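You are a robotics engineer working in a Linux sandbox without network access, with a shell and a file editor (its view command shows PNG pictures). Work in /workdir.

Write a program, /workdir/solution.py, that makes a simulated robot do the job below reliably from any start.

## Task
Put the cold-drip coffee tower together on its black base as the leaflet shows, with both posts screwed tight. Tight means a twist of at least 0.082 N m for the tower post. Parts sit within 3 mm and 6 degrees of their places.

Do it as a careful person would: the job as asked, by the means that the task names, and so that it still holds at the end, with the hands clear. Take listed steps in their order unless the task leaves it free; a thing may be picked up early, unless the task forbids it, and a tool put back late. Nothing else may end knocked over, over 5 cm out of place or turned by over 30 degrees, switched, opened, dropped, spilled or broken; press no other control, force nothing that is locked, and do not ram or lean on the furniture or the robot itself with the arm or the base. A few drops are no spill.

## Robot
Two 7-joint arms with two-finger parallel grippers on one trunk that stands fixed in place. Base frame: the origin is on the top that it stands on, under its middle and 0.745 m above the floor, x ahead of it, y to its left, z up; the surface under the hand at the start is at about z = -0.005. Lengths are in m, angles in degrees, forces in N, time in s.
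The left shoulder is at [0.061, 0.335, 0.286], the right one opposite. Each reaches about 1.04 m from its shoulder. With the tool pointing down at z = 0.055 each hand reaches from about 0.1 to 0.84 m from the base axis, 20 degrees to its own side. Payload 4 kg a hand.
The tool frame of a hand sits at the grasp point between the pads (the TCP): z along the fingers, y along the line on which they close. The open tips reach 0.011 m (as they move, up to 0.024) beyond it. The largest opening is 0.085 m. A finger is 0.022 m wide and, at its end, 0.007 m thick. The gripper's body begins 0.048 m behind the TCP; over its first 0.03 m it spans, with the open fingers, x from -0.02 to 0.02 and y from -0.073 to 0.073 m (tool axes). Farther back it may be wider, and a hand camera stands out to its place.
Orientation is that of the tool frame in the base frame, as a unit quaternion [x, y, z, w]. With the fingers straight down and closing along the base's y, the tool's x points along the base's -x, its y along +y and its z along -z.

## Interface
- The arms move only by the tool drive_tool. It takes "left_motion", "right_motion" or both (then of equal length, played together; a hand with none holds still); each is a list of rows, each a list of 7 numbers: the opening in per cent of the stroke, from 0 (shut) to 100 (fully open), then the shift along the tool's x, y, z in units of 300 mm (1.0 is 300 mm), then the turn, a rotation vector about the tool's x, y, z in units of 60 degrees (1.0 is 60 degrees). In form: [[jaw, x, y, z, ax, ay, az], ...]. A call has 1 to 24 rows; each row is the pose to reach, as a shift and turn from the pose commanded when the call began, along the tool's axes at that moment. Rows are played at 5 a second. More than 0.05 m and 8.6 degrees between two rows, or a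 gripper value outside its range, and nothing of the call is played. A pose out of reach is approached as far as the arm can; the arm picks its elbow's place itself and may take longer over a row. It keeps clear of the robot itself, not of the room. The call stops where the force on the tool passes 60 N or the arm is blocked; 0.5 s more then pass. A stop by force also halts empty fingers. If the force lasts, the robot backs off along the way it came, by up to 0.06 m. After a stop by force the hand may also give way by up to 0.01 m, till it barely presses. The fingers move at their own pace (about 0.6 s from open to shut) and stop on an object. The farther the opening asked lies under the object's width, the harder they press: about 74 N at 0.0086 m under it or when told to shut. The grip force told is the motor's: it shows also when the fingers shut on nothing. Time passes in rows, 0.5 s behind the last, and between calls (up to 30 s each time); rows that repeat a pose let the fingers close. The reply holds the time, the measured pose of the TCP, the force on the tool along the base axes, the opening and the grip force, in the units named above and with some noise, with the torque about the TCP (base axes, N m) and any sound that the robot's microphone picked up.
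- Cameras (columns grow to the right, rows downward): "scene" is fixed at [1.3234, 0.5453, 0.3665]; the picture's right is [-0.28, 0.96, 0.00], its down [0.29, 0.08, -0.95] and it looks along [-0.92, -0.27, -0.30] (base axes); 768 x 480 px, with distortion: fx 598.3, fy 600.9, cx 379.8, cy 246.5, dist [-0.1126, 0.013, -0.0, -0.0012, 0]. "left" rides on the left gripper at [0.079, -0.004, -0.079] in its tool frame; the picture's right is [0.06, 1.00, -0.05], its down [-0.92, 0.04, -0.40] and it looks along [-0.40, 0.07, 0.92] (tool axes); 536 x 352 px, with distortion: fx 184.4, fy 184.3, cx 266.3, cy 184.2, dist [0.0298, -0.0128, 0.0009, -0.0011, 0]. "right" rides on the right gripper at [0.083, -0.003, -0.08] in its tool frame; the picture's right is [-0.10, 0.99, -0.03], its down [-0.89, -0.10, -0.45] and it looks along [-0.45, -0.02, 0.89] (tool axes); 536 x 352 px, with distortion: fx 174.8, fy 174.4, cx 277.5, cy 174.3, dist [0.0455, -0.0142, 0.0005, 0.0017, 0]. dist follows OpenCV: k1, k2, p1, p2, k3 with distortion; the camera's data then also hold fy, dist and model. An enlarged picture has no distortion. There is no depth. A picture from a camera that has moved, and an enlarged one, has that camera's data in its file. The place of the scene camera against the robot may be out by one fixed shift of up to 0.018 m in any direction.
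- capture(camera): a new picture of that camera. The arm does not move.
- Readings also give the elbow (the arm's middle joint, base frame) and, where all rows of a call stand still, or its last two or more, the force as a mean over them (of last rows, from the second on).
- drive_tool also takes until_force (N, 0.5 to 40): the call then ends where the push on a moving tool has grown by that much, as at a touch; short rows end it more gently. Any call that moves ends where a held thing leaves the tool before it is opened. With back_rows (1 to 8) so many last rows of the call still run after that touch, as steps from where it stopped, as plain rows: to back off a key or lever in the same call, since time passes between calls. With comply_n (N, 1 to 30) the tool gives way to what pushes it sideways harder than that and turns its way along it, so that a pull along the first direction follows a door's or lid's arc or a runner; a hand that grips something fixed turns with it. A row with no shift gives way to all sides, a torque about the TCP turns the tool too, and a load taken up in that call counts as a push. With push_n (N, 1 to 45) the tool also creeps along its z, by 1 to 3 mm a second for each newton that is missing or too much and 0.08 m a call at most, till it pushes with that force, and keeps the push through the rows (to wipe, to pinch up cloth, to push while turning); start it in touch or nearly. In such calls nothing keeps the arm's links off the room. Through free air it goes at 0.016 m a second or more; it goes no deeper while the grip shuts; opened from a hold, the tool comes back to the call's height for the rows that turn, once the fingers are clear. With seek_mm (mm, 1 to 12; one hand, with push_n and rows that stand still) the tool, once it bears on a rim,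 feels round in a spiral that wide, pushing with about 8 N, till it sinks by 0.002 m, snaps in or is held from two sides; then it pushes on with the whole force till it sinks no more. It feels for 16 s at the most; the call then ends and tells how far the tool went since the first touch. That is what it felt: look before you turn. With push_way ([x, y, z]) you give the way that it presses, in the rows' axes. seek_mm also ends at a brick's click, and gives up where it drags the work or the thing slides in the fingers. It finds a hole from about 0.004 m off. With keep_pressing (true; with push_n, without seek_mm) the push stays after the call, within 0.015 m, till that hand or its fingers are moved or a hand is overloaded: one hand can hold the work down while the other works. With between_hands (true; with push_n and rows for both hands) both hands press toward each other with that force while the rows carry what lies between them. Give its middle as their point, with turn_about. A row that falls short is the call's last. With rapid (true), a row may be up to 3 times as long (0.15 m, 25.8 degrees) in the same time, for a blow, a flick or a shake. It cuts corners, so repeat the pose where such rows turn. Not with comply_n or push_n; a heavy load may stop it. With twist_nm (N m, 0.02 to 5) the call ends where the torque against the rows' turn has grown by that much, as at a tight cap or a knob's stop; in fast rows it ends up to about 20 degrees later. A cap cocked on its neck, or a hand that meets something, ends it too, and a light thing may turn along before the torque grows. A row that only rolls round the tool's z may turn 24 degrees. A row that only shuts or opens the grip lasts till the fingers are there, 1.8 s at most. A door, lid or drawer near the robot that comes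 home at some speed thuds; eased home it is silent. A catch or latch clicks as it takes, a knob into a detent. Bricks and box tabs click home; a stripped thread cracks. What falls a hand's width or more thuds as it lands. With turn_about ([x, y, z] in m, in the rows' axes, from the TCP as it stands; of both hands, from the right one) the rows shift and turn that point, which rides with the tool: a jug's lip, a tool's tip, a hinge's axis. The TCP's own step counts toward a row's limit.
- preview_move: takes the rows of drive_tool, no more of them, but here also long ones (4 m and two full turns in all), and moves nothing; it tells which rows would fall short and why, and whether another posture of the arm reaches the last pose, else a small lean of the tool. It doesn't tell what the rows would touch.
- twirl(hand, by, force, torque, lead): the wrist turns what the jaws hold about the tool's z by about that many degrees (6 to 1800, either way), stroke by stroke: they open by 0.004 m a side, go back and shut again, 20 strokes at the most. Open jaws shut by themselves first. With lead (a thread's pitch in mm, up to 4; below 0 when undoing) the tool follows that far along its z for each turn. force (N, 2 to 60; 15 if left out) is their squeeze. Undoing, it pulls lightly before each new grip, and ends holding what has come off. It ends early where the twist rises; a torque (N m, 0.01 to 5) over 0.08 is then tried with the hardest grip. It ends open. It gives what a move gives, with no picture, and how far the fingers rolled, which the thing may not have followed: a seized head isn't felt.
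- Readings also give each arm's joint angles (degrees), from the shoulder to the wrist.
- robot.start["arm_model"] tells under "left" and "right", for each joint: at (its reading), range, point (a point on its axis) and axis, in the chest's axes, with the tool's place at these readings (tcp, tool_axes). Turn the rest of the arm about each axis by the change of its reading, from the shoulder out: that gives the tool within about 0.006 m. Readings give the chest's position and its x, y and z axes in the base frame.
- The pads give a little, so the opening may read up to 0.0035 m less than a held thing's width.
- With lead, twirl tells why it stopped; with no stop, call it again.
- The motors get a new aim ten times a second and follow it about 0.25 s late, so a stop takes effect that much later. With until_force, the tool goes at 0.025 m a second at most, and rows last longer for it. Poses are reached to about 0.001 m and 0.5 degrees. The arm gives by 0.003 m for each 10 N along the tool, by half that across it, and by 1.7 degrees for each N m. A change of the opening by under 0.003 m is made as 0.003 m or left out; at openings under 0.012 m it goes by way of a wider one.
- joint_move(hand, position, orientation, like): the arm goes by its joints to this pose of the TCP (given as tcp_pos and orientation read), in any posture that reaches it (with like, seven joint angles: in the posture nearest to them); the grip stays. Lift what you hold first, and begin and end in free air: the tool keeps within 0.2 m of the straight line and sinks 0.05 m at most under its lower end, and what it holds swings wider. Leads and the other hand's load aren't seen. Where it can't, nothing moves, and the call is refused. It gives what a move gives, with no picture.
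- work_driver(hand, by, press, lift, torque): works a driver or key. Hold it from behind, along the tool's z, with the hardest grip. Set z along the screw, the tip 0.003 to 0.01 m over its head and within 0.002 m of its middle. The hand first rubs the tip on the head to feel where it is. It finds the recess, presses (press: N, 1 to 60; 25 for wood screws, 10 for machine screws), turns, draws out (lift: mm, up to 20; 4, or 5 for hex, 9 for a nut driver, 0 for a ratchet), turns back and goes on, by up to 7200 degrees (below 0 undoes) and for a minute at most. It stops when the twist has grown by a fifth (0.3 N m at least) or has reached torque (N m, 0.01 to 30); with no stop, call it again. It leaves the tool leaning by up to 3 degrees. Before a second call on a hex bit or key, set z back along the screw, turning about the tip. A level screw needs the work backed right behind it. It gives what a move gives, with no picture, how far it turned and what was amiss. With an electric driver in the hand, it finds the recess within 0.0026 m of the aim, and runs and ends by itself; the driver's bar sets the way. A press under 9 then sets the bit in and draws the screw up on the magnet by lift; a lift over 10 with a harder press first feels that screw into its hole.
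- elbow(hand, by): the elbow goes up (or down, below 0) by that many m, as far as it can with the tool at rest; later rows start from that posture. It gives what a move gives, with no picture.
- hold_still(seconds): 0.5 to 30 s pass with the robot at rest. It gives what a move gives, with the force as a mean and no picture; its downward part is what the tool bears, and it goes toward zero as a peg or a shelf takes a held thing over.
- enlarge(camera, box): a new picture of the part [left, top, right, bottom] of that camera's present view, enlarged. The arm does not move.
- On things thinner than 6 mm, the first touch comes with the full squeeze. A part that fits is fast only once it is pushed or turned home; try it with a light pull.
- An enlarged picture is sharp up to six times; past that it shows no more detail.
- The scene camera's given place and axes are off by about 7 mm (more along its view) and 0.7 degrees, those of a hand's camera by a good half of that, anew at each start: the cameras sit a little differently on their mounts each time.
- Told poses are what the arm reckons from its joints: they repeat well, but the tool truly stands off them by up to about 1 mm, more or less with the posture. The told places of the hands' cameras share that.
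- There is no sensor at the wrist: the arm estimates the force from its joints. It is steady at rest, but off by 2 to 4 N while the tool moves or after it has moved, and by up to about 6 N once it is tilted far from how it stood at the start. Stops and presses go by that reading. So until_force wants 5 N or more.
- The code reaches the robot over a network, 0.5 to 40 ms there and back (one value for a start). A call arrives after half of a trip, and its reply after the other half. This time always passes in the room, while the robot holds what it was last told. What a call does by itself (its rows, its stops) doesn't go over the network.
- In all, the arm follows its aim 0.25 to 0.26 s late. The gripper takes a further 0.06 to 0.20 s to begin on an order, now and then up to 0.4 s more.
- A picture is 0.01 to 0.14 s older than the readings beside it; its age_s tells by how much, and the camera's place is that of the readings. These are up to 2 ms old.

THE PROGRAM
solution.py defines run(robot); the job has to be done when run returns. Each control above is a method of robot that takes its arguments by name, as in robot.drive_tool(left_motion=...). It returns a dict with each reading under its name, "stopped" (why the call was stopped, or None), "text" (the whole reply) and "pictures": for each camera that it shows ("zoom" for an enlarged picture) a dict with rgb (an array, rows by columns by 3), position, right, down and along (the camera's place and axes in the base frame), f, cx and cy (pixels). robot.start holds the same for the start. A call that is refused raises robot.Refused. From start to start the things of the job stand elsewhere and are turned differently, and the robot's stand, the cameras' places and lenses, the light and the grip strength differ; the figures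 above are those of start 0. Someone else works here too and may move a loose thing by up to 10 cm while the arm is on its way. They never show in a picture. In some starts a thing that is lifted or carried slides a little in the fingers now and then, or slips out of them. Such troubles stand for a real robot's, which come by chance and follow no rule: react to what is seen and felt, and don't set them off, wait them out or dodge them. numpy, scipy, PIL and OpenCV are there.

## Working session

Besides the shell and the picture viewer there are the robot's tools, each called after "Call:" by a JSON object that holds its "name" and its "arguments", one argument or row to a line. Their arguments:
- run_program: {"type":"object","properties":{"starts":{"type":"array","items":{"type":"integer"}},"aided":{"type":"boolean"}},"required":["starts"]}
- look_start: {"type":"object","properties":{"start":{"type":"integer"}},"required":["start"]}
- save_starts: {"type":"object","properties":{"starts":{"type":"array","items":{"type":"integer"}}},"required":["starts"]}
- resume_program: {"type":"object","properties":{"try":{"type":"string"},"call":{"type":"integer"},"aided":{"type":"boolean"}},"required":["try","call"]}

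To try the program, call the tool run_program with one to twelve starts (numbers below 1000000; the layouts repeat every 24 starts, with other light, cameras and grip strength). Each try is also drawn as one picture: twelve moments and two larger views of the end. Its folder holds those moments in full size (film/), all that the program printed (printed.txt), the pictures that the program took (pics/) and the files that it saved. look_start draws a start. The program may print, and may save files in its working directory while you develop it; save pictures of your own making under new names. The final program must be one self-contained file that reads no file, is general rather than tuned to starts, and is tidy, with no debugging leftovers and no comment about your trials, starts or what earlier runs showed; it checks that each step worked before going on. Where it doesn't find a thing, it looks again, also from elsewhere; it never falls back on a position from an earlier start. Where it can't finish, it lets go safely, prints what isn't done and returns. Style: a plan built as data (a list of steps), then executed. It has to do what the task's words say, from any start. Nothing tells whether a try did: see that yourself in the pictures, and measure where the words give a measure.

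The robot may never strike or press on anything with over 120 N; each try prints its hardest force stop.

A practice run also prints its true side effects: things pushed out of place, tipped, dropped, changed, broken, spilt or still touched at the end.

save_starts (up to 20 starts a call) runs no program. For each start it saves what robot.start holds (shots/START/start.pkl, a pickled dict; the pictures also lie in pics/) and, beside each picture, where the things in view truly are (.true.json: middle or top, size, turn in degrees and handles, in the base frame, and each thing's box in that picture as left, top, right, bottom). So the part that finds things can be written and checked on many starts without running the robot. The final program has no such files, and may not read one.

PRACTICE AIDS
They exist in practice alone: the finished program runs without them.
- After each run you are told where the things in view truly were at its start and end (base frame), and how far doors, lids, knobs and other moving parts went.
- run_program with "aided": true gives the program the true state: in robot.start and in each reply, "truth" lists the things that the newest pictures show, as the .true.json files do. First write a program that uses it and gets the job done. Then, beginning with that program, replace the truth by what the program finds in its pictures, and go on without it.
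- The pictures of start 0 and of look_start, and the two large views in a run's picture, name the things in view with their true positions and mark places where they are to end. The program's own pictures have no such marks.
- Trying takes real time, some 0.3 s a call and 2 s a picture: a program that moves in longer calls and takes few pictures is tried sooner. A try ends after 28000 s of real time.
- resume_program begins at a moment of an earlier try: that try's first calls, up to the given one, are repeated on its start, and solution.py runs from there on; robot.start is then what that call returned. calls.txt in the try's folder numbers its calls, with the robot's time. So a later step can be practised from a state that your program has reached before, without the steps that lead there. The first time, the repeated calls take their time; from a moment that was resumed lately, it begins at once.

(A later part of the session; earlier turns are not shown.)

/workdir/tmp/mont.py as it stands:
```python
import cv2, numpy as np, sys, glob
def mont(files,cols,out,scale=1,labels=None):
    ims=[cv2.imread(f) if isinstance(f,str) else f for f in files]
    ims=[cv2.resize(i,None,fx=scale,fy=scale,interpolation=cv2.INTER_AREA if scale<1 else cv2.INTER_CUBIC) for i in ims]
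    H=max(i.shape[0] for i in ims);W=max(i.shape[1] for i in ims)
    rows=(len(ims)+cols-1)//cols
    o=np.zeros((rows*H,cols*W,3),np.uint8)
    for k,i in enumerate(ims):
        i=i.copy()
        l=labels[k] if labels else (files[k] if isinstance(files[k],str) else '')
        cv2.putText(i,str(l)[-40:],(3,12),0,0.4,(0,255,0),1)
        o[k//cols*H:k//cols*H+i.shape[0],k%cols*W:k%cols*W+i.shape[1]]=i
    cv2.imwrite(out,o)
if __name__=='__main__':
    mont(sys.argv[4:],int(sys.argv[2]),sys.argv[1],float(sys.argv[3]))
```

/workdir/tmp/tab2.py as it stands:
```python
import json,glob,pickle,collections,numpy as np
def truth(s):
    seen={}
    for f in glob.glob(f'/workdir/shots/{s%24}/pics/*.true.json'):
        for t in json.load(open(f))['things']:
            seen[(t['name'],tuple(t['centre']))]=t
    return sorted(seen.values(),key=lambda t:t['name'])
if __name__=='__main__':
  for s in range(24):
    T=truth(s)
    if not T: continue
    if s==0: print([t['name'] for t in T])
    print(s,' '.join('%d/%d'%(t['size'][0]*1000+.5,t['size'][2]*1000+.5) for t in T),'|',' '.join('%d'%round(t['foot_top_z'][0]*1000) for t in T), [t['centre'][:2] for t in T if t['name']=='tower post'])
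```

```bash
cd /workdir && cat src/30_vision.py src/40_arms.py
```

```text
# ------------------------------------------------------------------ vision

def told_pose(data):
    return pose(np.c_[data["right"], data["down"], data["along"]], data["position"])


class Picture:
    """An undistorted picture; blockers are the robot's spheres (x, y, z, radius)."""

    def __init__(self, camera, data, blockers):
        self.camera, self.told, self.blockers = camera, told_pose(data), blockers
        self.f, self.centre = data["f"], np.array([data["cx"], data["cy"]])
        self.rgb = data["rgb"]
        self.size = np.array(self.rgb.shape[1::-1])
        self.covered = data.get("covered", np.ones(self.rgb.shape[:2], bool))
        self.nudge = np.eye(4)
        self._tones, self._grain = None, {}

    @property
    def pose(self):
        return self.told @ self.camera.fix @ self.nudge

    @property
    def eye(self):
        return self.pose[:3, 3]

    @property
    def tones(self):
        """The picture, smoothed and with its shadows lifted."""
        if self._tones is None:
            self._tones = cv2.GaussianBlur(20 * np.sqrt(self.rgb.astype(np.float32) + 12), (0, 0), 0.7)
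        return self._tones

    def pixels(self, points):
        seen = within(self.pose, points)
        return seen[..., :2] / np.maximum(seen[..., 2:], 1e-3) * self.f + self.centre

    def shows(self, points, others=()):
        """Which points lie in the picture, hidden neither by the robot nor by others."""
        eye, pixels = self.eye, self.pixels(points)
        shown = ((pixels > 3) & (pixels < self.size - 4)).all(1)
        shown[shown] = self.covered[tuple(pixels[shown, ::-1].astype(int).T)]
        if shown.any():
            sight, centres = points[shown] - eye, self.blockers[:, :3] - eye
            along = unit(sight) @ centres.T
            nearest = np.clip(along, 0, norm(sight)[:, None])
            apart = dot(centres, centres) - 2 * along * nearest + nearest ** 2
            shown[shown] = (apart > (self.blockers[:, 3] + 1.5 * MM) ** 2).all(1)
        for other in others:
            shown[shown] = ~other.hides(points[shown], eye)
        return shown

    def sample(self, image, pixels):
        flat = pixels.reshape(len(pixels), -1, 2).astype(np.float32)
        values = cv2.remap(image, flat, None, cv2.INTER_LINEAR, borderMode=cv2.BORDER_REPLICATE)
        return values.reshape(pixels.shape[:-1] + (-1,))

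    def grain(self, blur):
        """Edges as complex numbers of twice their normal's angle, blurred by so many pixels."""
        if blur not in self._grain:
            smooth = cv2.GaussianBlur(self.tones, (0, 0), 0.7)
            slope = cv2.Scharr(smooth, -1, 1, 0) / 32 + 1j * cv2.Scharr(smooth, -1, 0, 1) / 32
            field = (slope ** 2).mean(2)
            field /= np.abs(field) + 2.5 ** 2
            parts = cv2.GaussianBlur(np.dstack([field.real, field.imag]), (0, 0), blur)
            self._grain[blur] = parts.view(np.complex64)[..., 0] * self.covered
        return self._grain[blur]


Trace = namedtuple("Trace", "picture points weight normals pixels across depth offsets strength")
Fit = namedtuple("Fit", "thing score seen traces")


def trace(thing, picture, reach, others, most):
    """Look for edges to both sides of the thing's outline, up to reach away."""
    points, tangents, weight = thing.outline(picture.eye, most)
    weight = weight / weight.sum()
    shown = picture.shows(points, others) & (norm(np.cross(tangents, unit(points - picture.eye))) > 0.15)
    if shown.sum() < 8:
        return None
    points, tangents, weight = points[shown], tangents[shown], weight[shown]
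    pixels = picture.pixels(points)
    along = picture.pixels(points + MM * tangents) - pixels
    across = unit(along)[:, ::-1] * (1, -1)
    normals = unit(np.cross(tangents, points - picture.eye))
    depth = MM / dot(picture.pixels(points + MM * normals) - pixels, across)
    normals, depth = normals * np.sign(depth)[:, None], np.abs(depth)
    span = int(reach / np.median(depth)) + 3
    steps = np.arange(-span, span + 1)
    along = unit(along) * np.clip(0.7 * norm(along), 1.2, 3.0)[:, None]
    grid = (pixels[:, None, None] + steps[:, None, None] * across[:, None, None]
            + np.linspace(-1, 1, 5)[:, None] * along[:, None, None])
    tones = picture.sample(picture.tones, grid).mean(2)
    slope = np.sqrt(((tones[:, 2:] - tones[:, :-2]) ** 2).mean(2)) / 2
    before, here, after = slope[:, :-2], slope[:, 1:-1], slope[:, 2:]
    strength = here ** 2 / (here ** 2 + 1.6 ** 2) * (0.7 + 0.3 * here / (here + 8))
    strength *= (here > before) & (here >= after)
    offsets = steps[2:-2] + (after - before) / np.maximum(2 * (2 * here - before - after), 1e-6)
    best = np.argsort(-strength, axis=1)[:, :int(np.clip(reach / MM + 1, 3, 8))]
    strength, offsets = (np.take_along_axis(a, best, 1) for a in (strength, offsets))
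    offsets = np.where(strength > 0, offsets, 0) * depth[:, None]
    return Trace(picture, points, weight, normals, pixels, across, depth, offsets, strength)


def levers(normals, arms):
    """How far edges move along their normals for a shift and for a turn."""
    return np.c_[normals, np.cross(arms, normals)]


def match(traces, pivot, slack, doubt, starts, lean):
    """The step about pivot, in units of slack, that lays the traces on edges.

    slack is a 6 x 6 matrix whose columns are the expected steps, lean is the
    step already made, and each picture may be out by about doubt.
    """
    blocks = []
    for k, t in enumerate(traces):
        own = np.zeros((len(t.points), 2 * len(traces)))
        own[:, 2 * k:2 * k + 2] = t.across * doubt
        blocks.append(np.c_[levers(t.normals, t.points - pivot) @ slack, own])
    effect = np.vstack(blocks)
    weight, depth = (np.concatenate([getattr(t, name) for t in traces]) for name in ("weight", "depth"))
    count = min(t.offsets.shape[1] for t in traces)
    offsets, strength = (np.vstack([getattr(t, name)[:, :count] for t in traces]).T.astype(np.float32)
                         for name in ("offsets", "strength"))
    fine = np.hypot(0.2 * MM, 0.6 * depth)
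    lean = np.r_[lean, np.zeros(2 * len(traces))]
    steps = np.random.default_rng(0).normal(size=(25 * starts, len(lean)))
    steps[0], steps[:, 6:] = 0, 0

    def agreement(width):
        miss = offsets - (steps @ effect.T).astype(np.float32)[:, None]
        return strength * np.exp(np.maximum(-0.5 * (miss / width.astype(np.float32)) ** 2, -30))

    def ranked(width):
        merit = agreement(width).max(1) @ weight / weight.sum()
        return np.argsort(0.002 * dot(steps + lean, steps + lean) - merit)

    wide = np.clip(0.3 * np.sqrt((effect ** 2).sum(1).mean()), 0.5 * MM, 2.5 * MM) if starts > 1 else 0.4 * MM
    steps = steps[np.r_[0, ranked(np.hypot(fine, wide))[:starts - 1]]]
    for extra in np.r_[np.geomspace(max(wide, doubt), 0.15 * MM, 8), 0, 0, 0]:
        width = np.hypot(fine, extra)
        share = agreement(width) ** 2
        share /= share.sum(1, keepdims=True) + 0.02
        share *= (30 * weight / np.hypot(fine, extra / 2) ** 2).astype(np.float32)
        stiff = (effect.T * share.sum(1)[:, None]) @ effect + np.eye(len(lean))
        steps = np.linalg.solve(stiff, ((share * offsets).sum(1) @ effect - lean)[..., None])[..., 0]
    steps = steps[ranked(fine)[:1]]
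    share = agreement(1.4 * fine)[0]
    cuts = np.cumsum([len(t.points) for t in traces])[:-1]
    found = np.split(np.take_along_axis(offsets, share.argmax(0)[None], 0)[0], cuts)
    return steps[0, :6], [t._replace(offsets=o, strength=s)
                          for t, o, s in zip(traces, found, np.split(share.max(0), cuts))]


def fit(thing, pictures, shifts, turns, frame=None, others=(), doubt=0.3 * MM, starts=10, most=300):
    """Fit the thing's pose to the pictures.

    shifts (mm) and turns (degrees) tell by how much it may be off, along and
    about the axes of frame.  The score tells which share of the visible
    outline lies on edges, and seen how many whole outlines were visible.
    """
    frame = pose(at=thing.middle) if frame is None else frame
    slack = np.kron(np.eye(2), frame[:3, :3]) * np.r_[np.multiply(shifts, MM), np.multiply(turns, DEG)]
    arm = norm(thing.middle - frame[:3, 3]) + thing.extent
    reach = 2 * np.hypot(max(shifts) * MM, 0.7 * arm * max(turns) * DEG) + 2 * doubt + MM
    lean, traces = np.zeros(6), []
    for reach, starts in ((min(reach, 25 * MM), starts), (2 * MM + 2 * doubt, 1)):
        traces = [t for t in (trace(thing, p, reach, others, most) for p in pictures) if t]
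        if not traces:
            return Fit(thing, 0.0, 0.0, [])
        step, traces = match(traces, frame[:3, 3], slack, doubt, starts, lean)
        traces = [t._replace(points=within(thing.pose, t.points) / thing.scale) for t in traces]
        moved = nudged(frame, slack @ step)
        thing, frame, lean = thing.at(moved @ inv(frame) @ thing.pose), moved, lean + step
    seen = sum(t.weight.sum() for t in traces)
    return Fit(thing, sum(t.weight @ t.strength for t in traces) / seen, seen, traces)


def adjust(fits):
    """Refine the cameras' mounts, the things' poses and their common scale together."""
    things = [f.thing for f in fits]
    pictures = list(dict.fromkeys(t.picture for f in fits for t in f.traces))
    cameras = list(dict.fromkeys(p.camera for p in pictures))
    columns = {item: np.arange(6 * k, 6 * k + 6) for k, item in enumerate(things + pictures + cameras)}
    size = 6 * len(columns) + 1
    for width in (10, 3, 1, 0.5, 0.3, 0.3):
        stiff, pull = np.zeros((size, size)), np.zeros(size)
        stiff[-1, -1] = 0.04 ** -2
        priors = [(t, np.zeros(6), [20] * 3 + [10] * 3) for t in things]
        priors += [(t, step_between(aligned(t.pose, UP), t.pose), [20, 20, 20, 0.02, 0.02, 10])
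                   for t in things if t.kind == "base"]
        priors += [(p, step_between(np.eye(4), p.nudge), [0.5] * 3 + [0.06] * 3) for p in pictures]
        priors += [(c, step_between(np.eye(4), c.fix), c.doubt) for c in cameras]
        for item, off, spread in priors:
            firm = (np.multiply(spread, [MM] * 3 + [DEG] * 3)) ** -2.0
            stiff[columns[item], columns[item]] += firm
            pull[columns[item]] -= firm * off
        for f in fits:
            for t in f.traces:
                view, points = t.picture.pose, apply(f.thing.pose, t.points * f.thing.scale)
                miss = t.offsets - dot(t.picture.pixels(points) - t.pixels, t.across) * t.depth
                arms = points - f.thing.pose[:3, 3]
                own = -levers(t.normals @ view[:3, :3], within(view, points))
                effect = np.c_[levers(t.normals, arms), own, own, dot(t.normals, arms)]
                weight = 30 * t.weight * t.strength / (1 + (miss / (width * MM)) ** 2)
                weight /= (0.2 * MM) ** 2 + (0.6 * t.depth) ** 2
                where = np.r_[columns[f.thing], columns[t.picture], columns[t.picture.camera], size - 1]
                stiff[np.ix_(where, where)] += (effect.T * weight) @ effect
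                pull[where] += (effect.T * weight) @ miss
        step = np.linalg.solve(stiff, pull)
        for thing in things:
            thing.pose, thing.scale = nudged(thing.pose, step[columns[thing]]), thing.scale * (1 + step[-1])
        for picture in pictures:
            picture.nudge = picture.nudge @ nudged(np.eye(4), step[columns[picture]])
        for camera in cameras:
            camera.fix = camera.fix @ nudged(np.eye(4), step[columns[camera]])


def search(things, pictures, patches, pitch, blur, count):
    """Slide each thing level over square patches; return the count best places.

    things stand at x = y = 0, and patches are (x, y, half width).
    """
    found = []
    for x, y, half in patches:
        ticks = np.arange(-half - pitch / 2, half + pitch, pitch)
        slides = np.stack(np.meshgrid(ticks, ticks, [0.0], indexing="ij"), -1).reshape(-1, 3)
        views = [p for p in pictures if p.shows(np.array([[x, y, things[0].middle[2]]]) + slides[::37]).any()]
        for thing in things:
            thing = thing.at(shift(x, y) @ thing.pose)
            total, seen = np.zeros(len(slides)), np.full(len(slides), 0.7)
            for picture in views:
                points, tangents, weight = thing.outline(picture.eye, 60)
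                along = unit(picture.pixels(points + MM * tangents) - picture.pixels(points))
                wanted = -(along[:, 0] - 1j * along[:, 1]) ** 2 * weight / weight.sum()
                view = picture.pose
                a, b, c = (within(view, points).T.astype(np.float32)[:, None]
                           + (slides @ view[:3, :3]).T.astype(np.float32)[..., None])
                c = np.float32(picture.f) / np.maximum(c, 0.01)
                columns = np.clip(a * c + np.float32(picture.centre[0] + 0.5), 0, picture.size[0] - 1)
                rows = np.clip(b * c + np.float32(picture.centre[1] + 0.5), 0, picture.size[1] - 1)
                values = picture.grain(blur).take(rows.astype(int) * picture.size[0] + columns.astype(int))
                total += (values @ wanted.astype(np.complex64)).real
                seen += (values != 0) @ weight / weight.sum()
            merit = (total / seen).reshape(len(ticks), -1)
            peaks = merit == ndimage.maximum_filter(merit, 3, mode="constant", cval=np.inf)
            found += [(merit.flat[k], thing, slides[k]) for k in np.flatnonzero(peaks & (merit > 0.02))]
    best = []
    for merit, thing, slide in sorted(found, key=lambda item: -item[0]):
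        thing = thing.at(shift(*slide) @ thing.pose)
        thing.merit = merit
        if all(norm(thing.middle - other.middle) > 12 * MM or angle(thing.axis, other.axis) > 40
               for other in best):
            best.append(thing)
            if len(best) == count:
                break
    return best


# ----------------------------------------------------------------- cameras

class Camera:
    """One of the robot's cameras; fix corrects its told pose."""

    def __init__(self, rig, name):
        self.rig, self.name, self.lens = rig, name, rig.robot.start["pictures"][name]
        self.arm = rig.arms.get(name)
        self.mount = (inv(self.arm.tool) if self.arm else np.eye(4)) @ told_pose(self.lens)
        self.size = np.array(self.lens["rgb"].shape[1::-1])
        self.fix = np.eye(4)
        self.doubt = [3] * 3 + [0.4] * 3 if self.arm else [12] * 3 + [0.7] * 3

    @property
    def pose(self):
        return (self.arm.tool if self.arm else np.eye(4)) @ self.mount @ self.fix

    def pixels(self, points, view=None):
        """Where points fall in the plain picture, with its distortion."""
        seen = within(self.pose if view is None else view, points)
        flat = seen[:, :2] / np.maximum(seen[:, 2:], norm(seen[:, :2])[:, None] / 2)
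        square, lens = dot(flat, flat)[:, None], self.lens
        bend = 1 + lens["dist"][0] * square + lens["dist"][1] * square ** 2
        return flat * bend * (lens["f"], lens["fy"]) + (lens["cx"], lens["cy"])

    def covers(self, points, view=None):
        pixels = self.pixels(points, view)
        return ((pixels > 0) & (pixels < self.size)).all(1)

    def _enlarge(self, middle, zoom):
        half = self.size / (2 * np.clip(zoom, 1.02, 6))
        middle = np.clip(middle, half, self.size - half)
        box = [int(round(v)) for v in np.r_[middle - half, middle + half]]
        return self.rig.robot.enlarge(camera=self.name, box=box)["pictures"]["zoom"]

    def blockers(self):
        spheres = np.vstack([FRAME] + [arm.spheres() for arm in self.rig.arms.values()])
        return spheres[norm(spheres[:, :3] - self.pose[:3, 3]) > spheres[:, 3] + 15 * MM]

    def close_up(self, points, margin=8 * MM):
        """An enlarged picture of the points and a margin round them."""
        pixels = self.pixels((points + np.r_[np.eye(3), -np.eye(3)][:, None] * margin).reshape(-1, 3))
        low, high = np.clip([pixels.min(0), pixels.max(0)], 0, self.size)
        return Picture(self, self._enlarge((low + high) / 2, min(self.size / (high - low + 1))), self.blockers())

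    def mosaic(self, points, tiles=3):
        """One picture put together from the enlarged tiles that hold the points."""
        cells = (self.pixels(points[self.covers(points)]) / self.size * tiles).astype(int)
        cells, counts = np.unique(cells, axis=0, return_counts=True)
        shots = [self._enlarge((cell + 0.5) * self.size / tiles, 0.92 * tiles)
                 for cell in cells[counts > 0.015 * counts.sum()]] or [self._enlarge(self.size / 2, 1)]
        f = max(shot["f"] for shot in shots)
        spans = np.array([(np.array([(0, 0), shot["rgb"].shape[1::-1]]) - (shot["cx"], shot["cy"])) * f / shot["f"]
                          for shot in shots])
        low = spans[:, 0].min(0)
        size = [int(v) for v in spans[:, 1].max(0) - low]
        total = np.zeros(size[::-1] + [4], np.float32)
        for shot, span in zip(shots, spans):
            inner = np.pad(np.ones(np.subtract(shot["rgb"].shape[:2], 2), np.uint8), 1)
            fade = cv2.distanceTransform(inner, cv2.DIST_L1, 3)[..., None]
            total += cv2.warpAffine(np.dstack([shot["rgb"] * fade, fade]),
                                    np.c_[np.eye(2) * f / shot["f"], span[0] - low], size)
        rgb = np.round(total[..., :3] / np.maximum(total[..., 3:], 1e-3)).astype(np.uint8)
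        covered = ndimage.minimum_filter(total[..., 3] > 0, 11, mode="constant")
        return Picture(self, dict(shots[0], f=f, cx=-low[0], cy=-low[1], rgb=rgb, covered=covered), self.blockers())


# -------------------------------------------------------------------- arms

STROKE = 85 * MM
UPPER_ARM, FOREARM, HAND = 0.4208, 0.3143, 0.3095


def chain(start, end, radius, count):
    """Spheres (x, y, z, radius) along a line."""
    centres = np.moveaxis(np.linspace(start, end, count), 0, -2)
    return np.concatenate([centres, np.full(centres.shape[:-1] + (1,), radius)], -1)


def carried(poses, spheres):
    """Spheres given in the pose or poses, in the outer frame."""
    centres = apply(poses, spheres[:, :3])
    return np.concatenate([centres, np.broadcast_to(spheres[:, 3:], centres.shape[:-1] + (1,))], -1)


FRAME = np.vstack([chain((0, 0, 0.03), (0, 0, 0.1), 0.075, 2), chain((0, 0, 0.15), (-0.08, 0, 0.9), 0.035, 16),
                   chain((0.06, 0.33, 0), (0.06, 0.33, 0.29), 0.055, 8),
                   chain((0.06, -0.33, 0), (0.06, -0.33, 0.29), 0.055, 8)])


def finger_tip(width):
    """How far the tips stand beyond the TCP at this opening; the fingers swing on links."""
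    return np.sqrt((57 * MM) ** 2 - (width / 2 - 5.5 * MM) ** 2) - 32.4 * MM


def finger_spheres(width):
    gap, tip = width / MM / 2, finger_tip(width) / MM
    side = np.vstack([chain((x, gap + 3.5, tip - 3.5), (x, gap + 3.5, tip - 34), 3.5, 7) for x in (-7.5, -2.5, 2.5, 7.5)]
                     + [chain((x, gap + 10, tip - 10), (x, gap + 10, tip - 38), 3.5, 6) for x in (-6, 0, 6)])
    return np.vstack([side, side * (1, -1, 1, 1)]) * MM


def body_spheres(width, lens):
    """The hand behind its fingers; lens is its camera's pose in the tool frame."""
    gap, tip = width / MM / 2, finger_tip(width) / MM
    camera = lens[:3, 3] / MM - 21 * lens[:3, 2]
    rim = np.arange(18, 180, 36) * DEG
    side = np.vstack(
        [chain((x, gap + 16, tip - 47), (x, gap + 26, tip - 51), 7, 2) for x in (-7, 7)]
        + [chain((x, gap + 27, tip - 58), (x, 56 + 0.22 * gap, -66 - 0.52 * gap), 7, 4) for x in (-6, 6)]
        + [chain((0.65 * x, gap + 8, tip - 44), (x, 13, -80), 7, 6) for x in (-12.5, 0, 12.5)]
        + [chain((-5, y, -59), (5, y, -59), 10, 2) for y in (5, 15)]
        + [chain((x, 12, -155), (x, 34, -155), 14, 2) for x in (48, 66)]
        + [chain((x, 12, -93), (x, 12, -117), 8, 3) for x in (-37, -48)]
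        + [chain((0, 8, -80), (0, 27, -87), 16, 2), chain((-48, 0, -93), (-48, 0, -117), 8, 3),
           np.c_[28 * np.cos(rim), 28 * np.sin(rim), np.full(5, -113), np.full(5, 11)]])
    middle = [chain((0, 0, -140), (0, 0, -220), 40, 4), chain((0, 0, -260), (0, 0, -310), 52, 3),
              chain((40, 0, -124), camera, 7, 5), np.r_[camera, 20]]
    return np.vstack([side, side * (1, -1, 1, 1)] + middle) * MM


class Arm:
    """One arm: its newest readings, its kinematics and its moves."""

    def __init__(self, rig, name):
        self.rig, self.name = rig, name
        start = rig.robot.start
        self.model = {key: np.array(value, float) for key, value in start["arm_model"][name].items()}
        self.chest = pose(np.transpose(start["chest axes"]), start["chest position"])
        self.shoulder = self.chest[:3, 3] + self.model["point"][0] * (1, 1, 0)
        self.sense = -np.sign(self.model["axis"][0, 2])
        self.read(start)
        self.opening = min(self.width, STROKE)
        self.held = None

    def read(self, reply):
        axes = Rotation.from_quat(reply[self.name + "_orientation"]).as_matrix()
        self.tool = pose(axes, reply[self.name + "_tcp_pos"])
        self.joints = np.array(reply[self.name + "_joint angles"])
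        self.width = reply[self.name + "_grip_width"]
        self.force = np.array(reply.get(self.name + "_mean force", reply[self.name + "_wrist_force"]))

    @property
    def camera(self):
        return self.rig.cameras[self.name]

    @property
    def load(self):
        """The held thing, where it is now."""
        return self.held.at(self.tool @ self.held.pose)

    def forward(self, joints):
        """The tool's poses and the elbow's places for rows of joint angles."""
        moved, model = self.chest, self.model
        for k, (point, axis) in enumerate(zip(model["point"], unit(model["axis"]))):
            if k == 3:
                elbow = apply(moved, point[None])[:, 0]
            axes = Rotation.from_rotvec((joints[:, k:k + 1] - model["at"][k]) * DEG * axis).as_matrix()
            moved = moved @ pose(axes, point - axes @ point)
        return moved @ pose(Rotation.from_matrix(model["tool_axes"].T).as_matrix(), model["tcp"]), elbow

    def posture(self, tools):
        """Joint angles with the elbow up, the elbow's place, and how many degrees are to spare."""
        wrist = tools[..., :3, 3] - HAND * tools[..., :3, 2] - self.shoulder
        heading, out = np.arctan2(wrist[..., 1], wrist[..., 0]) / DEG, norm(wrist[..., :2])
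        fold = np.clip((dot(wrist, wrist) - UPPER_ARM ** 2 - FOREARM ** 2) / (2 * UPPER_ARM * FOREARM), -1, 1)
        bend = np.arccos(fold) / DEG
        lean = (np.arctan2(out, wrist[..., 2])
                - np.arctan2(FOREARM * np.sin(bend * DEG), UPPER_ARM + FOREARM * fold)) / DEG
        hand = turn("y", -lean - bend) @ turn("z", -heading) @ tools @ turn("z", 180)
        way = np.where(hand[..., 0, 2] < 0, -1, 1)
        swivel = np.arctan2(way * hand[..., 1, 2], way * hand[..., 0, 2]) / DEG
        nod = way * np.arccos(np.clip(hand[..., 2, 2], -1, 1)) / DEG
        roll = np.arctan2(way * hand[..., 2, 1], -way * hand[..., 2, 0]) / DEG
        joints = np.stack([-self.sense * heading, lean, 0 * lean, bend, self.sense * swivel, nod, self.sense * roll], -1)
        spare = np.min([bend - 12, 141 - bend, 112 - abs(nod), 165 - abs(roll), 115 - abs(heading),
                        (out - 0.17) * 200], axis=0)
        elbow = self.shoulder + UPPER_ARM * (turn("z", heading) @ turn("y", lean))[..., :3, 2]
        return joints, elbow, spare

    def solve(self, tool):
        """The posture for one pose, corrected for the small offsets between the links."""
        aim = tool
        for _ in range(2):
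            aim = shift(*(tool - self.forward(self.posture(aim)[0][None])[0][0])[:3, 3]) @ aim
        return self.posture(aim)[0]

    def spheres(self, tools=None, elbows=None, width=None, held=None):
        """Spheres that fill the arm and what it holds, as it stands or at other poses."""
        if tools is None:
            tools, elbows = self.tool, self.forward(self.joints[None])[1][0]
        elbows = self.posture(tools)[1] if elbows is None else elbows
        width = self.width if width is None else width
        hand = [finger_spheres(width), body_spheres(width, self.camera.mount @ self.camera.fix)]
        if held:
            hand.append(np.pad(held.skin(), ((0, 0), (0, 1))))
        wrists = tools[..., :3, 3] - HAND * tools[..., :3, 2]
        return np.concatenate([carried(tools, np.vstack(hand)), chain(wrists, elbows, 0.05, 7),
                               chain(elbows, (elbows + self.shoulder) / 2, 0.055, 4)], -2)

    def _rows(self, target, stride):
        step = step_between(np.eye(4), inv(self.tool) @ target)
        count = int(max(norm(step[:3]) / stride, norm(step[3:]) / (7.5 * DEG))) + 1
        units = np.r_[[0.3] * 3, [60 * DEG] * 3]
        jaw = float(np.clip(100 * self.opening / STROKE, 0, 100))
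        return [[jaw] + (step * k / count / units).tolist() for k in range(1, count + 1)]

    def drive(self, target, stride=30 * MM, rest=0, **options):
        """Go straight to a pose; returns why the move was stopped, if it was."""
        while True:
            rows = self._rows(target, stride)
            rows += rows[-1:] * rest
            reply = self.rig.call("drive_tool", **{self.name + "_motion": rows[:24]}, **options)
            if reply["stopped"] or len(rows) <= 24:
                return reply["stopped"]

    def grip(self, opening, rest=0):
        self.opening = opening
        return self.drive(self.tool, rest=rest)

    def swing(self, tool, joints):
        """Go to a pose by the joints."""
        orientation = Rotation.from_matrix(tool[:3, :3]).as_quat().tolist()
        return self.rig.call("joint_move", hand=self.name, position=tool[:3, 3].tolist(),
                             orientation=orientation, like=joints.tolist())["stopped"]


class Rig:
    """The robot with its arms and cameras."""

    def __init__(self, robot):
        self.robot = robot
        self.arms = {name: Arm(self, name) for name in ("left", "right")}
        self.cameras = {name: Camera(self, name) for name in ("left", "right", "scene")}

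    def other(self, arm):
        return self.arms["left" if arm.name == "right" else "right"]

    def call(self, control, **arguments):
        try:
            reply = getattr(self.robot, control)(**arguments)
        except self.robot.Refused as refusal:
            raise Trouble(f"{control} was refused: {refusal}") from None
        for arm in self.arms.values():
            arm.read(reply)
        return reply
```

```bash
cd /workdir && cat tmp/lib.py tmp/models.py tmp/dump.py tmp/main_survey.py
```

```text
import os,sys,glob,json,pickle,time
os.environ.setdefault('OMP_NUM_THREADS','1'); os.environ.setdefault('OPENBLAS_NUM_THREADS','1')
sys.path.insert(0,'/workdir/tmp')
from mont import mont
from tab2 import truth
from dev import load, rect
for _f in sorted(glob.glob('/workdir/src/[0-8]*.py')): exec(compile(open(_f).read(),_f,'exec'))
np.set_printoptions(precision=2,suppress=True,linewidth=160)
NAMES={'cork pad':'cork pad','coffee tamper':'tamper','small carafe':'carafe','funnel top':'funnel','dark tower shelf':'dark shelf','pale tower shelf':'pale shelf','brewing cup':'cup','filter basket':'basket','water spreader':'spreader','post knob':'knob','drip valve':'valve','water flask':'flask','flask lid':'lid','tower post':'post','base':'base'}
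class Cam:
    def __init__(s,name): s.name=name; s.fix=np.eye(4); s.doubt=[10]*3+[0.7]*3 if name=='scene' else [3]*3+[0.4]*3
def true_things(s,scale):
    out=[]
    for t in truth(s):
        k=NAMES[t['name']]; th=Thing(k,shift(*t['centre'])@turn('z',t['yaw'])@shift(*(-SHAPES[k].middle*scale)),scale); th.tilt=t['tilt']; out.append(th)
    return out
def draw(pic,things,zoom=1,crop=None,others=(),gamma=0.7,most=400,size=None):
    im=(255*(pic.rgb[:,:,::-1]/255.)**gamma).astype(np.uint8); o=np.zeros(2)
    if crop is not None:
        u=pic.pixels(crop.skin()); c=(u.min(0)+u.max(0))/2; h=(u.max(0)-u.min(0)).max()*0.6+4
        zoom=(size or 300)/(2*h); o=c-h; W=H=size or 300
    else: W,H=(pic.size*zoom).astype(int)
    im=cv2.warpAffine(im,np.array([[zoom,0,-o[0]*zoom],[0,zoom,-o[1]*zoom]]),(W,H),flags=cv2.INTER_CUBIC)
    for t in things:
        P,T,w=t.outline(pic.eye,most); sh=pic.shows(P,[x for x in others if x is not t])
        for u,ww,s_ in zip((pic.pixels(P)-o)*zoom,w,sh):
            if 0<=u[0]<W-1 and 0<=u[1]<H-1 and s_: cv2.circle(im,(int(u[0]*16),int(u[1]*16)),12,(0,255,0) if ww==1 else (255,0,255),-1,cv2.LINE_8,4)
    return im
SC={int(k):v*MM for k,v in json.load(open('/workdir/tmp/scales.json')).items()}
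def refine(kind,build,par,inst,widths=(2,1.5,1,0.7,0.5,0.35,0.3,0.25,0.25),prior=1.5,up=True):
    """inst: list of [thing, pictures, others]"""
    from scipy.spatial import cKDTree
    names=list(par); x0=np.array([par[n] for n in names],float)+np.random.rand(len(names))*3e-3; x=x0.copy(); n=len(x)
    mk=lambda x:build(**dict(zip(names,x)))
    for w in widths:
        SHAPES[kind]=sh=mk(x); tree=cKDTree(sh.edges[:,:3])
        keep=Shape._distance_field; Shape._distance_field=lambda s:None
        D=np.array([(mk(x+1e-6*e).edges[:,:3]-sh.edges[:,:3])/1e-6 for e in np.eye(n)]); Shape._distance_field=keep
        size=n+6*len(inst)+2*sum(len(i[1]) for i in inst); H=np.zeros((size,size)); g=np.zeros(size)
        H[range(n),range(n)]+=prior**-2; g[:n]-=(x-x0)*prior**-2; c=n+6*len(inst); sc=[]
        for k,I in enumerate(inst):
            I[0]=th=Thing(kind,I[0].pose,I[0].scale); i6=np.arange(n+6*k,n+6*k+6)
            H[i6,i6]+=np.r_[[3*MM]*3,[(0.01 if up else 1)*DEG]*2,2*DEG]**-2.
            for p in I[1]:
                t=trace(th,p,3*w*MM,I[2],1500); ii=np.r_[np.arange(n),i6,c,c+1]; H[[c,c+1],[c,c+1]]+=(0.15*MM)**-2; c+=2
                if t is None: continue
                idx=tree.query(within(th.pose,t.points)/th.scale)[1]
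                J=np.c_[np.einsum('pni,ni->np',D[:,idx],t.normals@th.pose[:3,:3])*th.scale,levers(t.normals,t.points-th.pose[:3,3]),t.across]
                wd=np.hypot(w*MM,0.6*t.depth)[:,None]
                a=t.strength*np.exp(-0.5*(t.offsets/wd)**2); sc.append(a.max(1)@t.weight/t.weight.sum()); a=a**2; a/=a.sum(1,keepdims=True)+0.02; a*=(200*t.weight/((0.2*MM)**2+(0.6*t.depth)**2))[:,None]
                H[np.ix_(ii,ii)]+=(J.T*a.sum(1))@J; g[ii]+=J.T@(a*t.offsets).sum(1)
        d=np.linalg.solve(H,g); x+=d[:n]
        for k,I in enumerate(inst): I[0].pose=nudged(I[0].pose,d[n+6*k:n+6*k+6])
    SHAPES[kind]=mk(x)
    for I in inst: I[0]=Thing(kind,I[0].pose,I[0].scale)
    sd=np.sqrt(np.diag(inv(H)))[:n]
    print(kind,'score %.2f'%np.mean(sc),len(sc),', '.join('%s=%.2f%s'%(a,b,'?' if e>0.25 else '') for a,b,e in zip(names,x,sd)))
    par.update(zip(names,x))
def unpic(d,cams):
    rgb=cv2.imdecode(np.frombuffer(d['png'],np.uint8),1); T=d['told']
    c=cams.setdefault(d['camera'],Cam(d['camera'])); c.mount=d['mount']
    p=Picture(c,dict(right=T[:3,0],down=T[:3,1],along=T[:3,2],position=T[:3,3],f=d['f'],cx=d['centre'][0],cy=d['centre'][1],rgb=rgb,covered=np.unpackbits(d['covered'])[:rgb.shape[0]*rgb.shape[1]].reshape(rgb.shape[:2])>0),d['blockers'])
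    p.d={k:v for k,v in d.items() if k not in('png','covered')}; p.tag=d.get('tag'); return p
def survey(s):
    f=sorted(glob.glob(f'/workdir/runs/*_start{s}/survey.pkl'))[-1]; cams={}
    return [unpic(d,cams) for d in pickle.load(open(f,'rb'))],cams
def six(T): return step_between(np.eye(4),T)/([MM]*3+[DEG]*3)
class FakeRobot:
    class Refused(Exception): pass
    def __init__(s,n): s.start=pickle.load(open(f'/workdir/shots/{n}/start.pkl','rb'))
def start_pics(s):
    rig=Rig(FakeRobot(s)); out=[]
    for n,c in rig.cameras.items():
        d=dict(c.lens); K=np.array([[d['f'],0,d['cx']],[0,d['fy'],d['cy']],[0,0,1]]); K2=K.copy(); K2[1,1]=d['f']
        d['rgb']=cv2.undistort(d['rgb'],K,d['dist'],None,K2); out.append(Picture(c,d,c.blockers()))
    return out
ALL=[s for s in range(24) if s!=4]
from lib import *
def stud(sr,sh): return Shape([(0,0),(sr,0),(sr,sh-1),(sr-0.9,sh),(0,sh)])
M={
'base':(lambda a,b,t,py,px,r1,r2,h1,tx,ty,r3,r4,h2,sr,sh:Shape([(0,-t),(2,-t),(2,-0.8),(1.2,0),(0,0)],stretch=(a-2,b-2),extras=[(ring(r1,r2,h1),0,py),(ring(r3,r4,h2),tx,ty),(stud(sr,sh),-px,py),(stud(sr,sh),px,py)]),
  dict(a=92.5,b=70,t=16,py=-24,px=65,r1=30,r2=33,h1=3,tx=-60,ty=42,r3=21,r4=24,h2=5,sr=2.9,sh=15)),
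'post':(lambda r1,z1,r2,z2,r3,c:Shape([(0,0),(r1,0),(r1,z1),(r2,z1),(r2,z2),(r3,z2),(r3,256-c),(r3-c,256),(0,256)]),dict(r1=9.7,z1=114,r2=6.6,z2=230,r3=3.9,c=1)),
'cork pad':(lambda r,h,c:Shape([(0,0),(r,0),(r,h-c),(r-c,h),(0,h)]),dict(r=29,h=14,c=1)),
'tamper':(lambda r1,z1,r2,z2,r3,z3,z4,r4,h:Shape([(0,0),(r1,0),(r1,z1),(r2,z1),(r2,z2),(r3,z3),(r3,z4),(r4,h),(0,h)]),dict(r1=20,z1=8,r2=8,z2=29,r3=14,z3=35,z4=50,r4=8,h=56)),
'carafe':(lambda r,h,ri,b:Shape([(0,0),(r,0),(r,h),(ri,h),(ri,b),(0,b)],clear=True),dict(r=27,h=68,ri=25,b=3)),
'funnel':(lambda r0,r1,z1,r2,h,r3,z2:Shape([(r0,0),(r1,0),(r1,z1),(r2,z1),(r2,h),(r3,h),(r0,z2),(r0,0)]),dict(r0=5,r1=24,z1=8,r2=28,h=20,r3=24,z2=3)),
'dark shelf':(lambda l,w,h,c,x,r1,r2:slab(l,w,h,c,bores=[(-x,r1),(0,r2),(x,r1)]),dict(l=172,w=56,h=8,c=10,x=65,r1=6.9,r2=16.3)),
'pale shelf':(lambda l,w,h,c,x,r1,r2:slab(l,w,h,c,bores=[(-x,r1),(0,r2),(x,r1)]),dict(l=172,w=56,h=8,c=10,x=65,r1=4.2,r2=16.3)),
'cup':(lambda r1,z1,r2,h,ri,b,rb,b1,b2:Shape([(0,0),(r1,0),(r1,z1),(r2,z1),(r2,h),(ri,h),(ri,b),(0,b)],marks=[(rb,b1),(rb,b2)],clear=True),dict(r1=16,z1=14,r2=27,h=66,ri=24.6,b=17,rb=27.5,b1=18,b2=31)),
'basket':(lambda r1,z1,r2,h,ri,b:Shape([(0,0),(r1,0),(r1,z1),(r2,z1),(r2,h),(ri,h),(ri-1,b),(0,b)]),dict(r1=24,z1=39,r2=28,h=52,ri=23,b=2)),
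'spreader':(lambda r1,z1,r2,c:Shape([(0,0),(r1,0),(r1,z1),(r2,z1),(r2,18-c),(r2-c,18),(0,18)]),dict(r1=22.3,z1=6,r2=27,c=1)),
'valve':(lambda r0,r1,z1,r2,z2,r3,z3,r4,r5,r6,z6,z7:Shape([(0,0),(r0,0),(r1,z1),(r2,z1),(r2,z2),(r3,z2),(r3,z3),(r4,z3),(r4,50),(r5,50),(r6,z6),(r6,z7),(0,z7)]),dict(r0=1.8,r1=4.2,z1=11.5,r2=9,z2=21,r3=16,z3=27,r4=21,r5=12.5,r6=11,z6=48.5,z7=34)),
'knob':(lambda r,z1,r2,z2,r3,h:Shape([(0,0),(r,0),(r,z1),(r2,z2),(r3,h),(0,h)]),dict(r=11,z1=19,r2=8.5,z2=24.5,r3=4,h=27)),
'flask':(lambda r1,z1,r2,ri,b,rb,b1,db,e:Shape([(0,0),(r1,0),(r1,z1),(r2,z1),(r2,85),(ri,85),(ri,b),(0,b)],marks=[(rb,b1+db*k+s*e) for k in range(5) for s in(-1,1)],clear=True),dict(r1=10,z1=15,r2=28,ri=26,b=19,rb=28.3,b1=27,db=14,e=0.8)),
'lid':(lambda r1,z1,r2,z2,r3,z3,r4,z4,r5:Shape([(0,0),(r1,0),(r1,z1),(r2,z1),(r2,z2),(r3,z3),(r4,z3),(r4,z4),(r5,31),(0,31)]),dict(r1=25.3,z1=7,r2=29,z2=11,r3=26.6,z3=13.4,r4=9.7,z4=28,r5=7)),
}
M['flask']=(lambda r1,z1,r2,ri,b,rb,b1,db,e:Shape([(0,0),(r1,0),(r1,z1),(r2,z1),(r2,85),(ri,85),(ri,b),(0,b)],marks=[(rb,b1+db*k+s*e) for k in range(4) for s in(-1,1)],clear=True),dict(r1=10,z1=15,r2=28,ri=26,b=19,rb=28.3,b1=32,db=14,e=0.8))
for k,(b,p) in M.items(): SHAPES[k]=b(**p)
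import pickle, time
def _pic(p):
    return dict(camera=p.camera.name,told=p.told,f=p.f,centre=p.centre,png=cv2.imencode('.png',p.rgb)[1].tobytes(),covered=np.packbits(p.covered),blockers=p.blockers,fix=p.camera.fix,nudge=p.nudge,mount=p.camera.mount)
LOOKS={'left':[(0.50,0.08,20,0),(0.60,0.15,180,-20),(0.40,0.45,255,15)],'right':[(0.30,0.08,20,0),(0.42,-0.15,-50,15),(0.62,-0.25,115,-20)]}
def run(robot):
    rig=Rig(robot); out=[]; t0=time.time()
    area=np.stack(np.meshgrid(np.arange(0.08,0.87,0.03),np.arange(-0.42,0.47,0.03),[0.02]),-1).reshape(-1,3)
    def look(x,y,h,t,z=0.34): return shift(x,y,z)@turn('z',h)@turn('y',180-t)
    def go(arm,T):
        q=arm.solve(T); q0=arm.joints; print(arm.name,'spare',arm.posture(T)[2])
        try: arm.swing(T,q)
        except Trouble as e:
            print(e); m=(q+q0)/2; arm.swing(arm.forward(m[None])[0][0],m); arm.swing(T,q)
        print(np.round(q),np.round(arm.joints-q,1)); arm.drive(T)
    for arm in rig.arms.values():
        if arm.tool[2,3]<0.35: arm.drive(shift(z=0.35-arm.tool[2,3])@arm.tool)
    go(rig.arms['right'],look(0.25,-0.65,120,0,0.4))
    for name,arm in rig.arms.items():
        for k,l in enumerate(LOOKS[name]):
            go(arm,look(*l))
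            if k==0:
                p=arm.camera.close_up(apply(arm.tool,finger_spheres(arm.width)[:,:3])); out.append(dict(_pic(p),tag='pads',width=arm.width,tool=arm.tool))
                arm.grip(0)
            p=arm.camera.mosaic(area); out.append(dict(_pic(p),tag='survey',width=arm.width,tool=arm.tool,joints=arm.joints))
        s=1 if name=='left' else -1
        go(arm,look(0.25,0.65*s,-120*s,0,0.4))
    p=rig.cameras['scene'].mosaic(np.r_[area,area+[0,0,0.12]]); out.append(dict(_pic(p),tag='survey'))
    pickle.dump(out,open('survey.pkl','wb')); print(time.time()-t0)
```

View /workdir/start0/pics/000_scene.png

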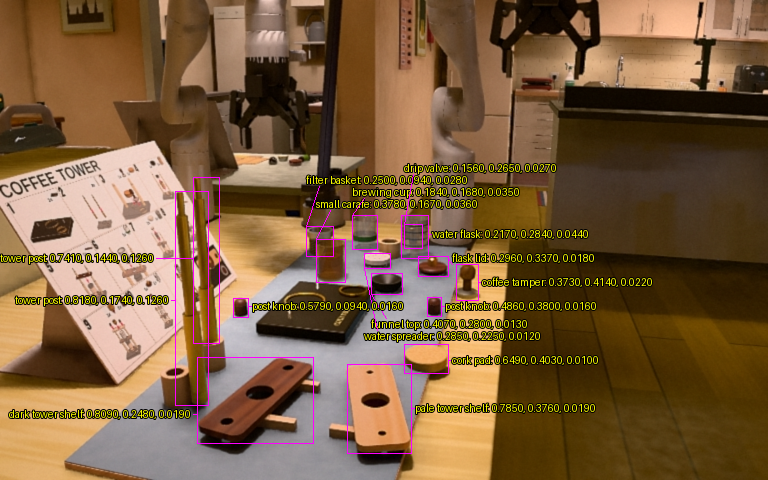

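```bash
cd /workdir && cat tmp/base.py tmp/tab2.py tmp/mont.py; ls runs/007_start10 runs/007_start10/pics | head -30; cat runs/007_start10/printed.txt | head -40; ls shots/5 shots/5/pics; cat shots/5/pics/*scene*.true.json | head -c 1500
```

```text
import time, pickle
import numpy as np, cv2
from scipy.spatial.transform import Rotation as Rot
def unit(v): return np.asarray(v,float)/np.linalg.norm(v)
DOWN=np.diag([-1.,1,-1])
def Rz(a): return Rot.from_euler('z',a,degrees=True).as_matrix()
def Ry(a): return Rot.from_euler('y',a,degrees=True).as_matrix()
def Rx(a): return Rot.from_euler('x',a,degrees=True).as_matrix()
def proj(p,X):
    X=np.atleast_2d(X)-p['position']
    z=X@p['along']; x=X@p['right']/z; y=X@p['down']/z
    if 'dist' in p and p['dist'] is not None:
        k1,k2,p1,p2,k3=p['dist']; r=x*x+y*y; g=1+k1*r+k2*r*r
        x,y=x*g+2*p1*x*y+p2*(r+2*x*x),y*g+p1*(r+2*y*y)+2*p2*x*y
    return np.c_[x*p['f']+p['cx'],y*p.get('fy',p['f'])+p['cy']]
class B:
    def __init__(s,robot):
        s.r=robot; s.last=robot.start; s.cmd={h:s.pose(h) for h in('left','right')}; s.jaw={'left':100,'right':100}
        s.mount={}; s.log=[]
        for h in s.cmd:
            p,R=s.cmd[h]; c=robot.start['pictures'][h]
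            s.mount[h]=(R.T@(c['position']-p),R.T@np.c_[c['right'],c['down'],c['along']])
    def pose(s,h): return np.array(s.last[h+'_tcp_pos']),Rot.from_quat(s.last[h+'_orientation']).as_matrix()
    def cam(s,h):
        c=dict(s.r.start['pictures'][h])
        if h!='scene':
            p,R=s.pose(h); t,M=s.mount[h]; M=R@M
            c.update(position=p+R@t,right=M[:,0],down=M[:,1],along=M[:,2])
        return c
    def go(s,h,p=None,R=None,jaw=None,step=0.04,astep=8,**kw):
        if jaw is not None: s.jaw[h]=jaw
        p=s.cmd[h][0] if p is None else np.array(p,float); R=s.cmd[h][1] if R is None else R
        while True:
            p0,R0=s.cmd[h]; d=R0.T@(p-p0); w=Rot.from_matrix(R0.T@R).as_rotvec(degrees=True)
            n=int(max(1,np.ceil(np.linalg.norm(d)/step),np.ceil(np.linalg.norm(w)/astep))); m=min(n,24)
            rows=[[s.jaw[h],*(d*k/n/0.3),*(w*k/n/60)] for k in range(1,m+1)]
            s.last=s.r.drive_tool(**{h+'_motion':[[float(x) for x in r] for r in rows]},**kw)
            s.cmd[h]=(p0+R0@d*m/n,R0@Rot.from_rotvec(w*m/n,degrees=True).as_matrix())
            if s.last['stopped']:
                print('STOP',s.last['stopped']); s.cmd[h]=s.pose(h); return s.last
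            if m==n: return s.last
    def jm(s,h,p,R,**kw):
        s.last=s.r.joint_move(hand=h,position=[float(x) for x in p],orientation=[float(x) for x in Rot.from_matrix(R).as_quat()],**kw)
        s.cmd[h]=(np.array(p,float),R); return s.last
    def zoom(s,h,X,rad,tag=''):
        c=s.cam(h); H,W=c['rgb'].shape[:2]
        u=proj(c,X)[0]; hh=max(H/12,rad*c['f']/((np.array(X)-c['position'])@c['along'])); hh=min(hh,H/2); hw=hh*W/H
        u=np.clip(u,[hw,hh],[W-hw,H-hh])
        r=s.r.enlarge(camera=h,box=[int(u[0]-hw),int(u[1]-hh),int(u[0]+hw),int(u[1]+hh)])
        z=r['pictures']['zoom']; s.log.append(dict(tag=tag,hand=h,pose=None if h=='scene' else s.pose(h),pic={k:v for k,v in z.items() if k!='rgb'}))
        return z
import json,glob,pickle,collections,numpy as np
def truth(s):
    seen={}
    for f in glob.glob(f'/workdir/shots/{s%24}/pics/*.true.json'):
        for t in json.load(open(f))['things']:
            seen[(t['name'],tuple(t['centre']))]=t
    return sorted(seen.values(),key=lambda t:t['name'])
if __name__=='__main__':
  for s in range(24):
    T=truth(s)
    if not T: continue
    if s==0: print([t['name'] for t in T])
    print(s,' '.join('%d/%d'%(t['size'][0]*1000+.5,t['size'][2]*1000+.5) for t in T),'|',' '.join('%d'%round(t['foot_top_z'][0]*1000) for t in T), [t['centre'][:2] for t in T if t['name']=='tower post'])
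import cv2, numpy as np, sys, glob
def mont(files,cols,out,scale=1,labels=None):
    ims=[cv2.imread(f) if isinstance(f,str) else f for f in files]
    ims=[cv2.resize(i,None,fx=scale,fy=scale,interpolation=cv2.INTER_AREA if scale<1 else cv2.INTER_CUBIC) for i in ims]
    H=max(i.shape[0] for i in ims);W=max(i.shape[1] for i in ims)
    rows=(len(ims)+cols-1)//cols
    o=np.zeros((rows*H,cols*W,3),np.uint8)
    for k,i in enumerate(ims):
        i=i.copy()
        l=labels[k] if labels else (files[k] if isinstance(files[k],str) else '')
        cv2.putText(i,str(l)[-40:],(3,12),0,0.4,(0,255,0),1)
        o[k//cols*H:k//cols*H+i.shape[0],k%cols*W:k%cols*W+i.shape[1]]=i
    cv2.imwrite(out,o)
if __name__=='__main__':
    mont(sys.argv[4:],int(sys.argv[2]),sys.argv[1],float(sys.argv[3]))
runs/007_start10:
calls.txt
film
film.png
pics
printed.txt
solution.py
survey.pkl

runs/007_start10/pics:
000_left.json
000_left.png
000_right.json
000_right.png
000_scene.json
000_scene.png
009_zoom.json
009_zoom.png
011_zoom.json
011_zoom.png
012_zoom.json
012_zoom.png
013_zoom.json
013_zoom.png
014_zoom.json
014_zoom.png
015_zoom.json
015_zoom.png
016_zoom.json
016_zoom.png
right spare 20.683746110075163
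[-60.   8.   0.  81.  -0.  91.  -0.] [ 1.6 -0.   1.9  0.1 -0.2  0.1  0.3]
left spare 23.905601445813986
[ 29.  27.   0.  65.   0.  88. 131.] [-1.5  0.1 -2.8  0.   1.5 -0.2 -1. ]
left spare 48.44160007902482
[ 22.  22.   0.  76.   8.  64. -25.] [ 1.2  0.1  1.6 -0.2 -0.6  0.3  0.5]
left spare 21.580026970099155
[-29.  14.   0.  86. -11.  90. -45.] [ 0.9 -0.2  1.1  0.3 -0.1 -0.1  0.4]
left spare 20.68811914145202
[-60.   8.   0.  81.  -0.  91.  -0.] [ 2.8 -0.   3.5  0.1 -0.6 -0.   0.7]
right spare 24.65065741374488
[ 59.  23.   0.  72.   0.  86. 141.] [-3.   0.3 -4.7 -0.3  1.7  0.1 -1.5]
right spare 32.97325625384623
[38. 11.  0. 89. 15. 79. 89.] [ 0.7 -0.1  1.1  0.1 -0.5 -0.3  0.5]
right spare 25.286088564829754
[ 19.  33.   0.  58.  20.  87. -84.] [ 1.1  0.   2.   0.  -1.  -0.1  0.6]
right spare 20.683746110075163
[-60.   8.   0.  81.  -0.  91.  -0.] [ 3.9 -0.3  4.5  0.4 -0.4 -0.3  0.5]
68.43375611305237
shots/5:
pics
start.pkl

shots/5/pics:
000_left.json
000_left.png
000_left.true.json
000_right.json
000_right.png
000_right.true.json
000_scene.json
000_scene.png
000_scene.true.json
{"time_s": 0.0, "things": [{"name": "cork pad", "centre": [0.671, -0.019, 0.007], "size": [0.057, 0.057, 0.014], "yaw": 110.0, "tilt": 12, "foot_top_z": [-0.007, 0.021], "box": [406, 349, 455, 384]}, {"name": "coffee tamper", "centre": [0.531, -0.01, 0.031], "size": [0.039, 0.039, 0.055], "yaw": 4.0, "tilt": 0, "foot_top_z": [0.004, 0.058], "box": [380, 288, 408, 332]}, {"name": "small carafe", "centre": [0.169, 0.143, 0.037], "size": [0.053, 0.053, 0.066], "yaw": 150.0, "tilt": 0, "foot_top_z": [0.004, 0.07], "box": [383, 218, 410, 256]}, {"name": "funnel top", "centre": [0.524, 0.111, 0.013], "size": [0.055, 0.055, 0.02], "yaw": 120.0, "tilt": 0, "foot_top_z": [0.004, 0.023], "box": [450, 295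, 487, 319]}, {"name": "dark tower shelf", "centre": [0.734, -0.182, 0.019], "size": [0.168, 0.055, 0.008], "yaw": -38.0, "tilt": 0, "foot_top_z": [0.015, 0.023], "box": [251, 366, 362, 458]}, {"name": "pale tower shelf", "centre": [0.653, -0.266, 0.019], "size": [0.168, 0.055, 0.008], "yaw": 143.0, "tilt": 0, "foot_top_z": [0.015, 0.023], "box": [152, 349, 272, 431]}, {"name": "brewing cup", "centre": [0.274, 0.138, 0.036], "size": [0.054, 0.054, 0.064], "yaw": 41.0, "tilt": 0, "foot_top_z": [0.004, 0.068], "box": [402, 230, 431, 269]}, {"name": "filter basket", "centre": [0.303, 0.064, 0.029], "size": [0.055, 0.055, 0.051], "yaw": -164.0, "tilt": 0, "foot_top_z": [0.004, 0.054], "box": [369, 244, 400, 280]}, {"name": "water spreader", "centre": [0.295, 0.282, 0.012], "size": [0.053, 0
```

```bash
cd /workdir && ls pics | head; ls runs/003_start5/pics runs/004_start5/pics | grep png | head -80 | tr '\n' ' '; cat runs/003_start5/calls.txt | cut -c1-150 | head -30; cat runs/004_start5/calls.txt | cut -c1-120 | head -50
```

```text
000_left.png 000_right.png 000_scene.png 001_zoom.png 002_zoom.png 003_zoom.png 004_zoom.png 005_zoom.png 006_zoom.png 007_zoom.png 008_zoom.png 009_zoom.png 010_zoom.png 011_zoom.png 012_zoom.png 000_left.png 000_right.png 000_scene.png 004_zoom.png 006_zoom.png 009_zoom.png 011_zoom.png 012_zoom.png 014_zoom.png 015_zoom.png 019_zoom.png 020_left.png 021_right.png 1 0.0 s enlarge
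2 0.1 s enlarge
3 0.1 s enlarge
4 0.1 s enlarge
5 0.1 s enlarge
6 0.1 s enlarge
7 0.1 s enlarge
8 0.1 s enlarge
9 0.2 s enlarge
10 0.2 s enlarge
11 0.2 s enlarge
12 0.2 s enlarge
1 1.3 s drive_tool
2 2.9 s drive_tool
3 3.6 s drive_tool
4 3.6 s enlarge
5 4.7 s drive_tool
6 4.7 s enlarge
7 5.8 s drive_tool
8 5.8 s enlarge
9 7.0 s drive_tool
10 7.0 s enlarge
11 7.0 s enlarge
12 9.9 s drive_tool
13 9.9 s enlarge
14 9.9 s enlarge
15 9.9 s preview_move
16 14.6 s joint_move
17 14.7 s enlarge
18 14.7 s capture
19 14.7 s capture
20 35.2 s hold_still
```

```bash
cd /workdir && python tmp/mont.py tmp/a.png 3 1 runs/004_start5/pics/0{04,06,09,11,12,14,15,19}_zoom.png runs/004_start5/pics/021_right.png
```

```text
(no output)
```

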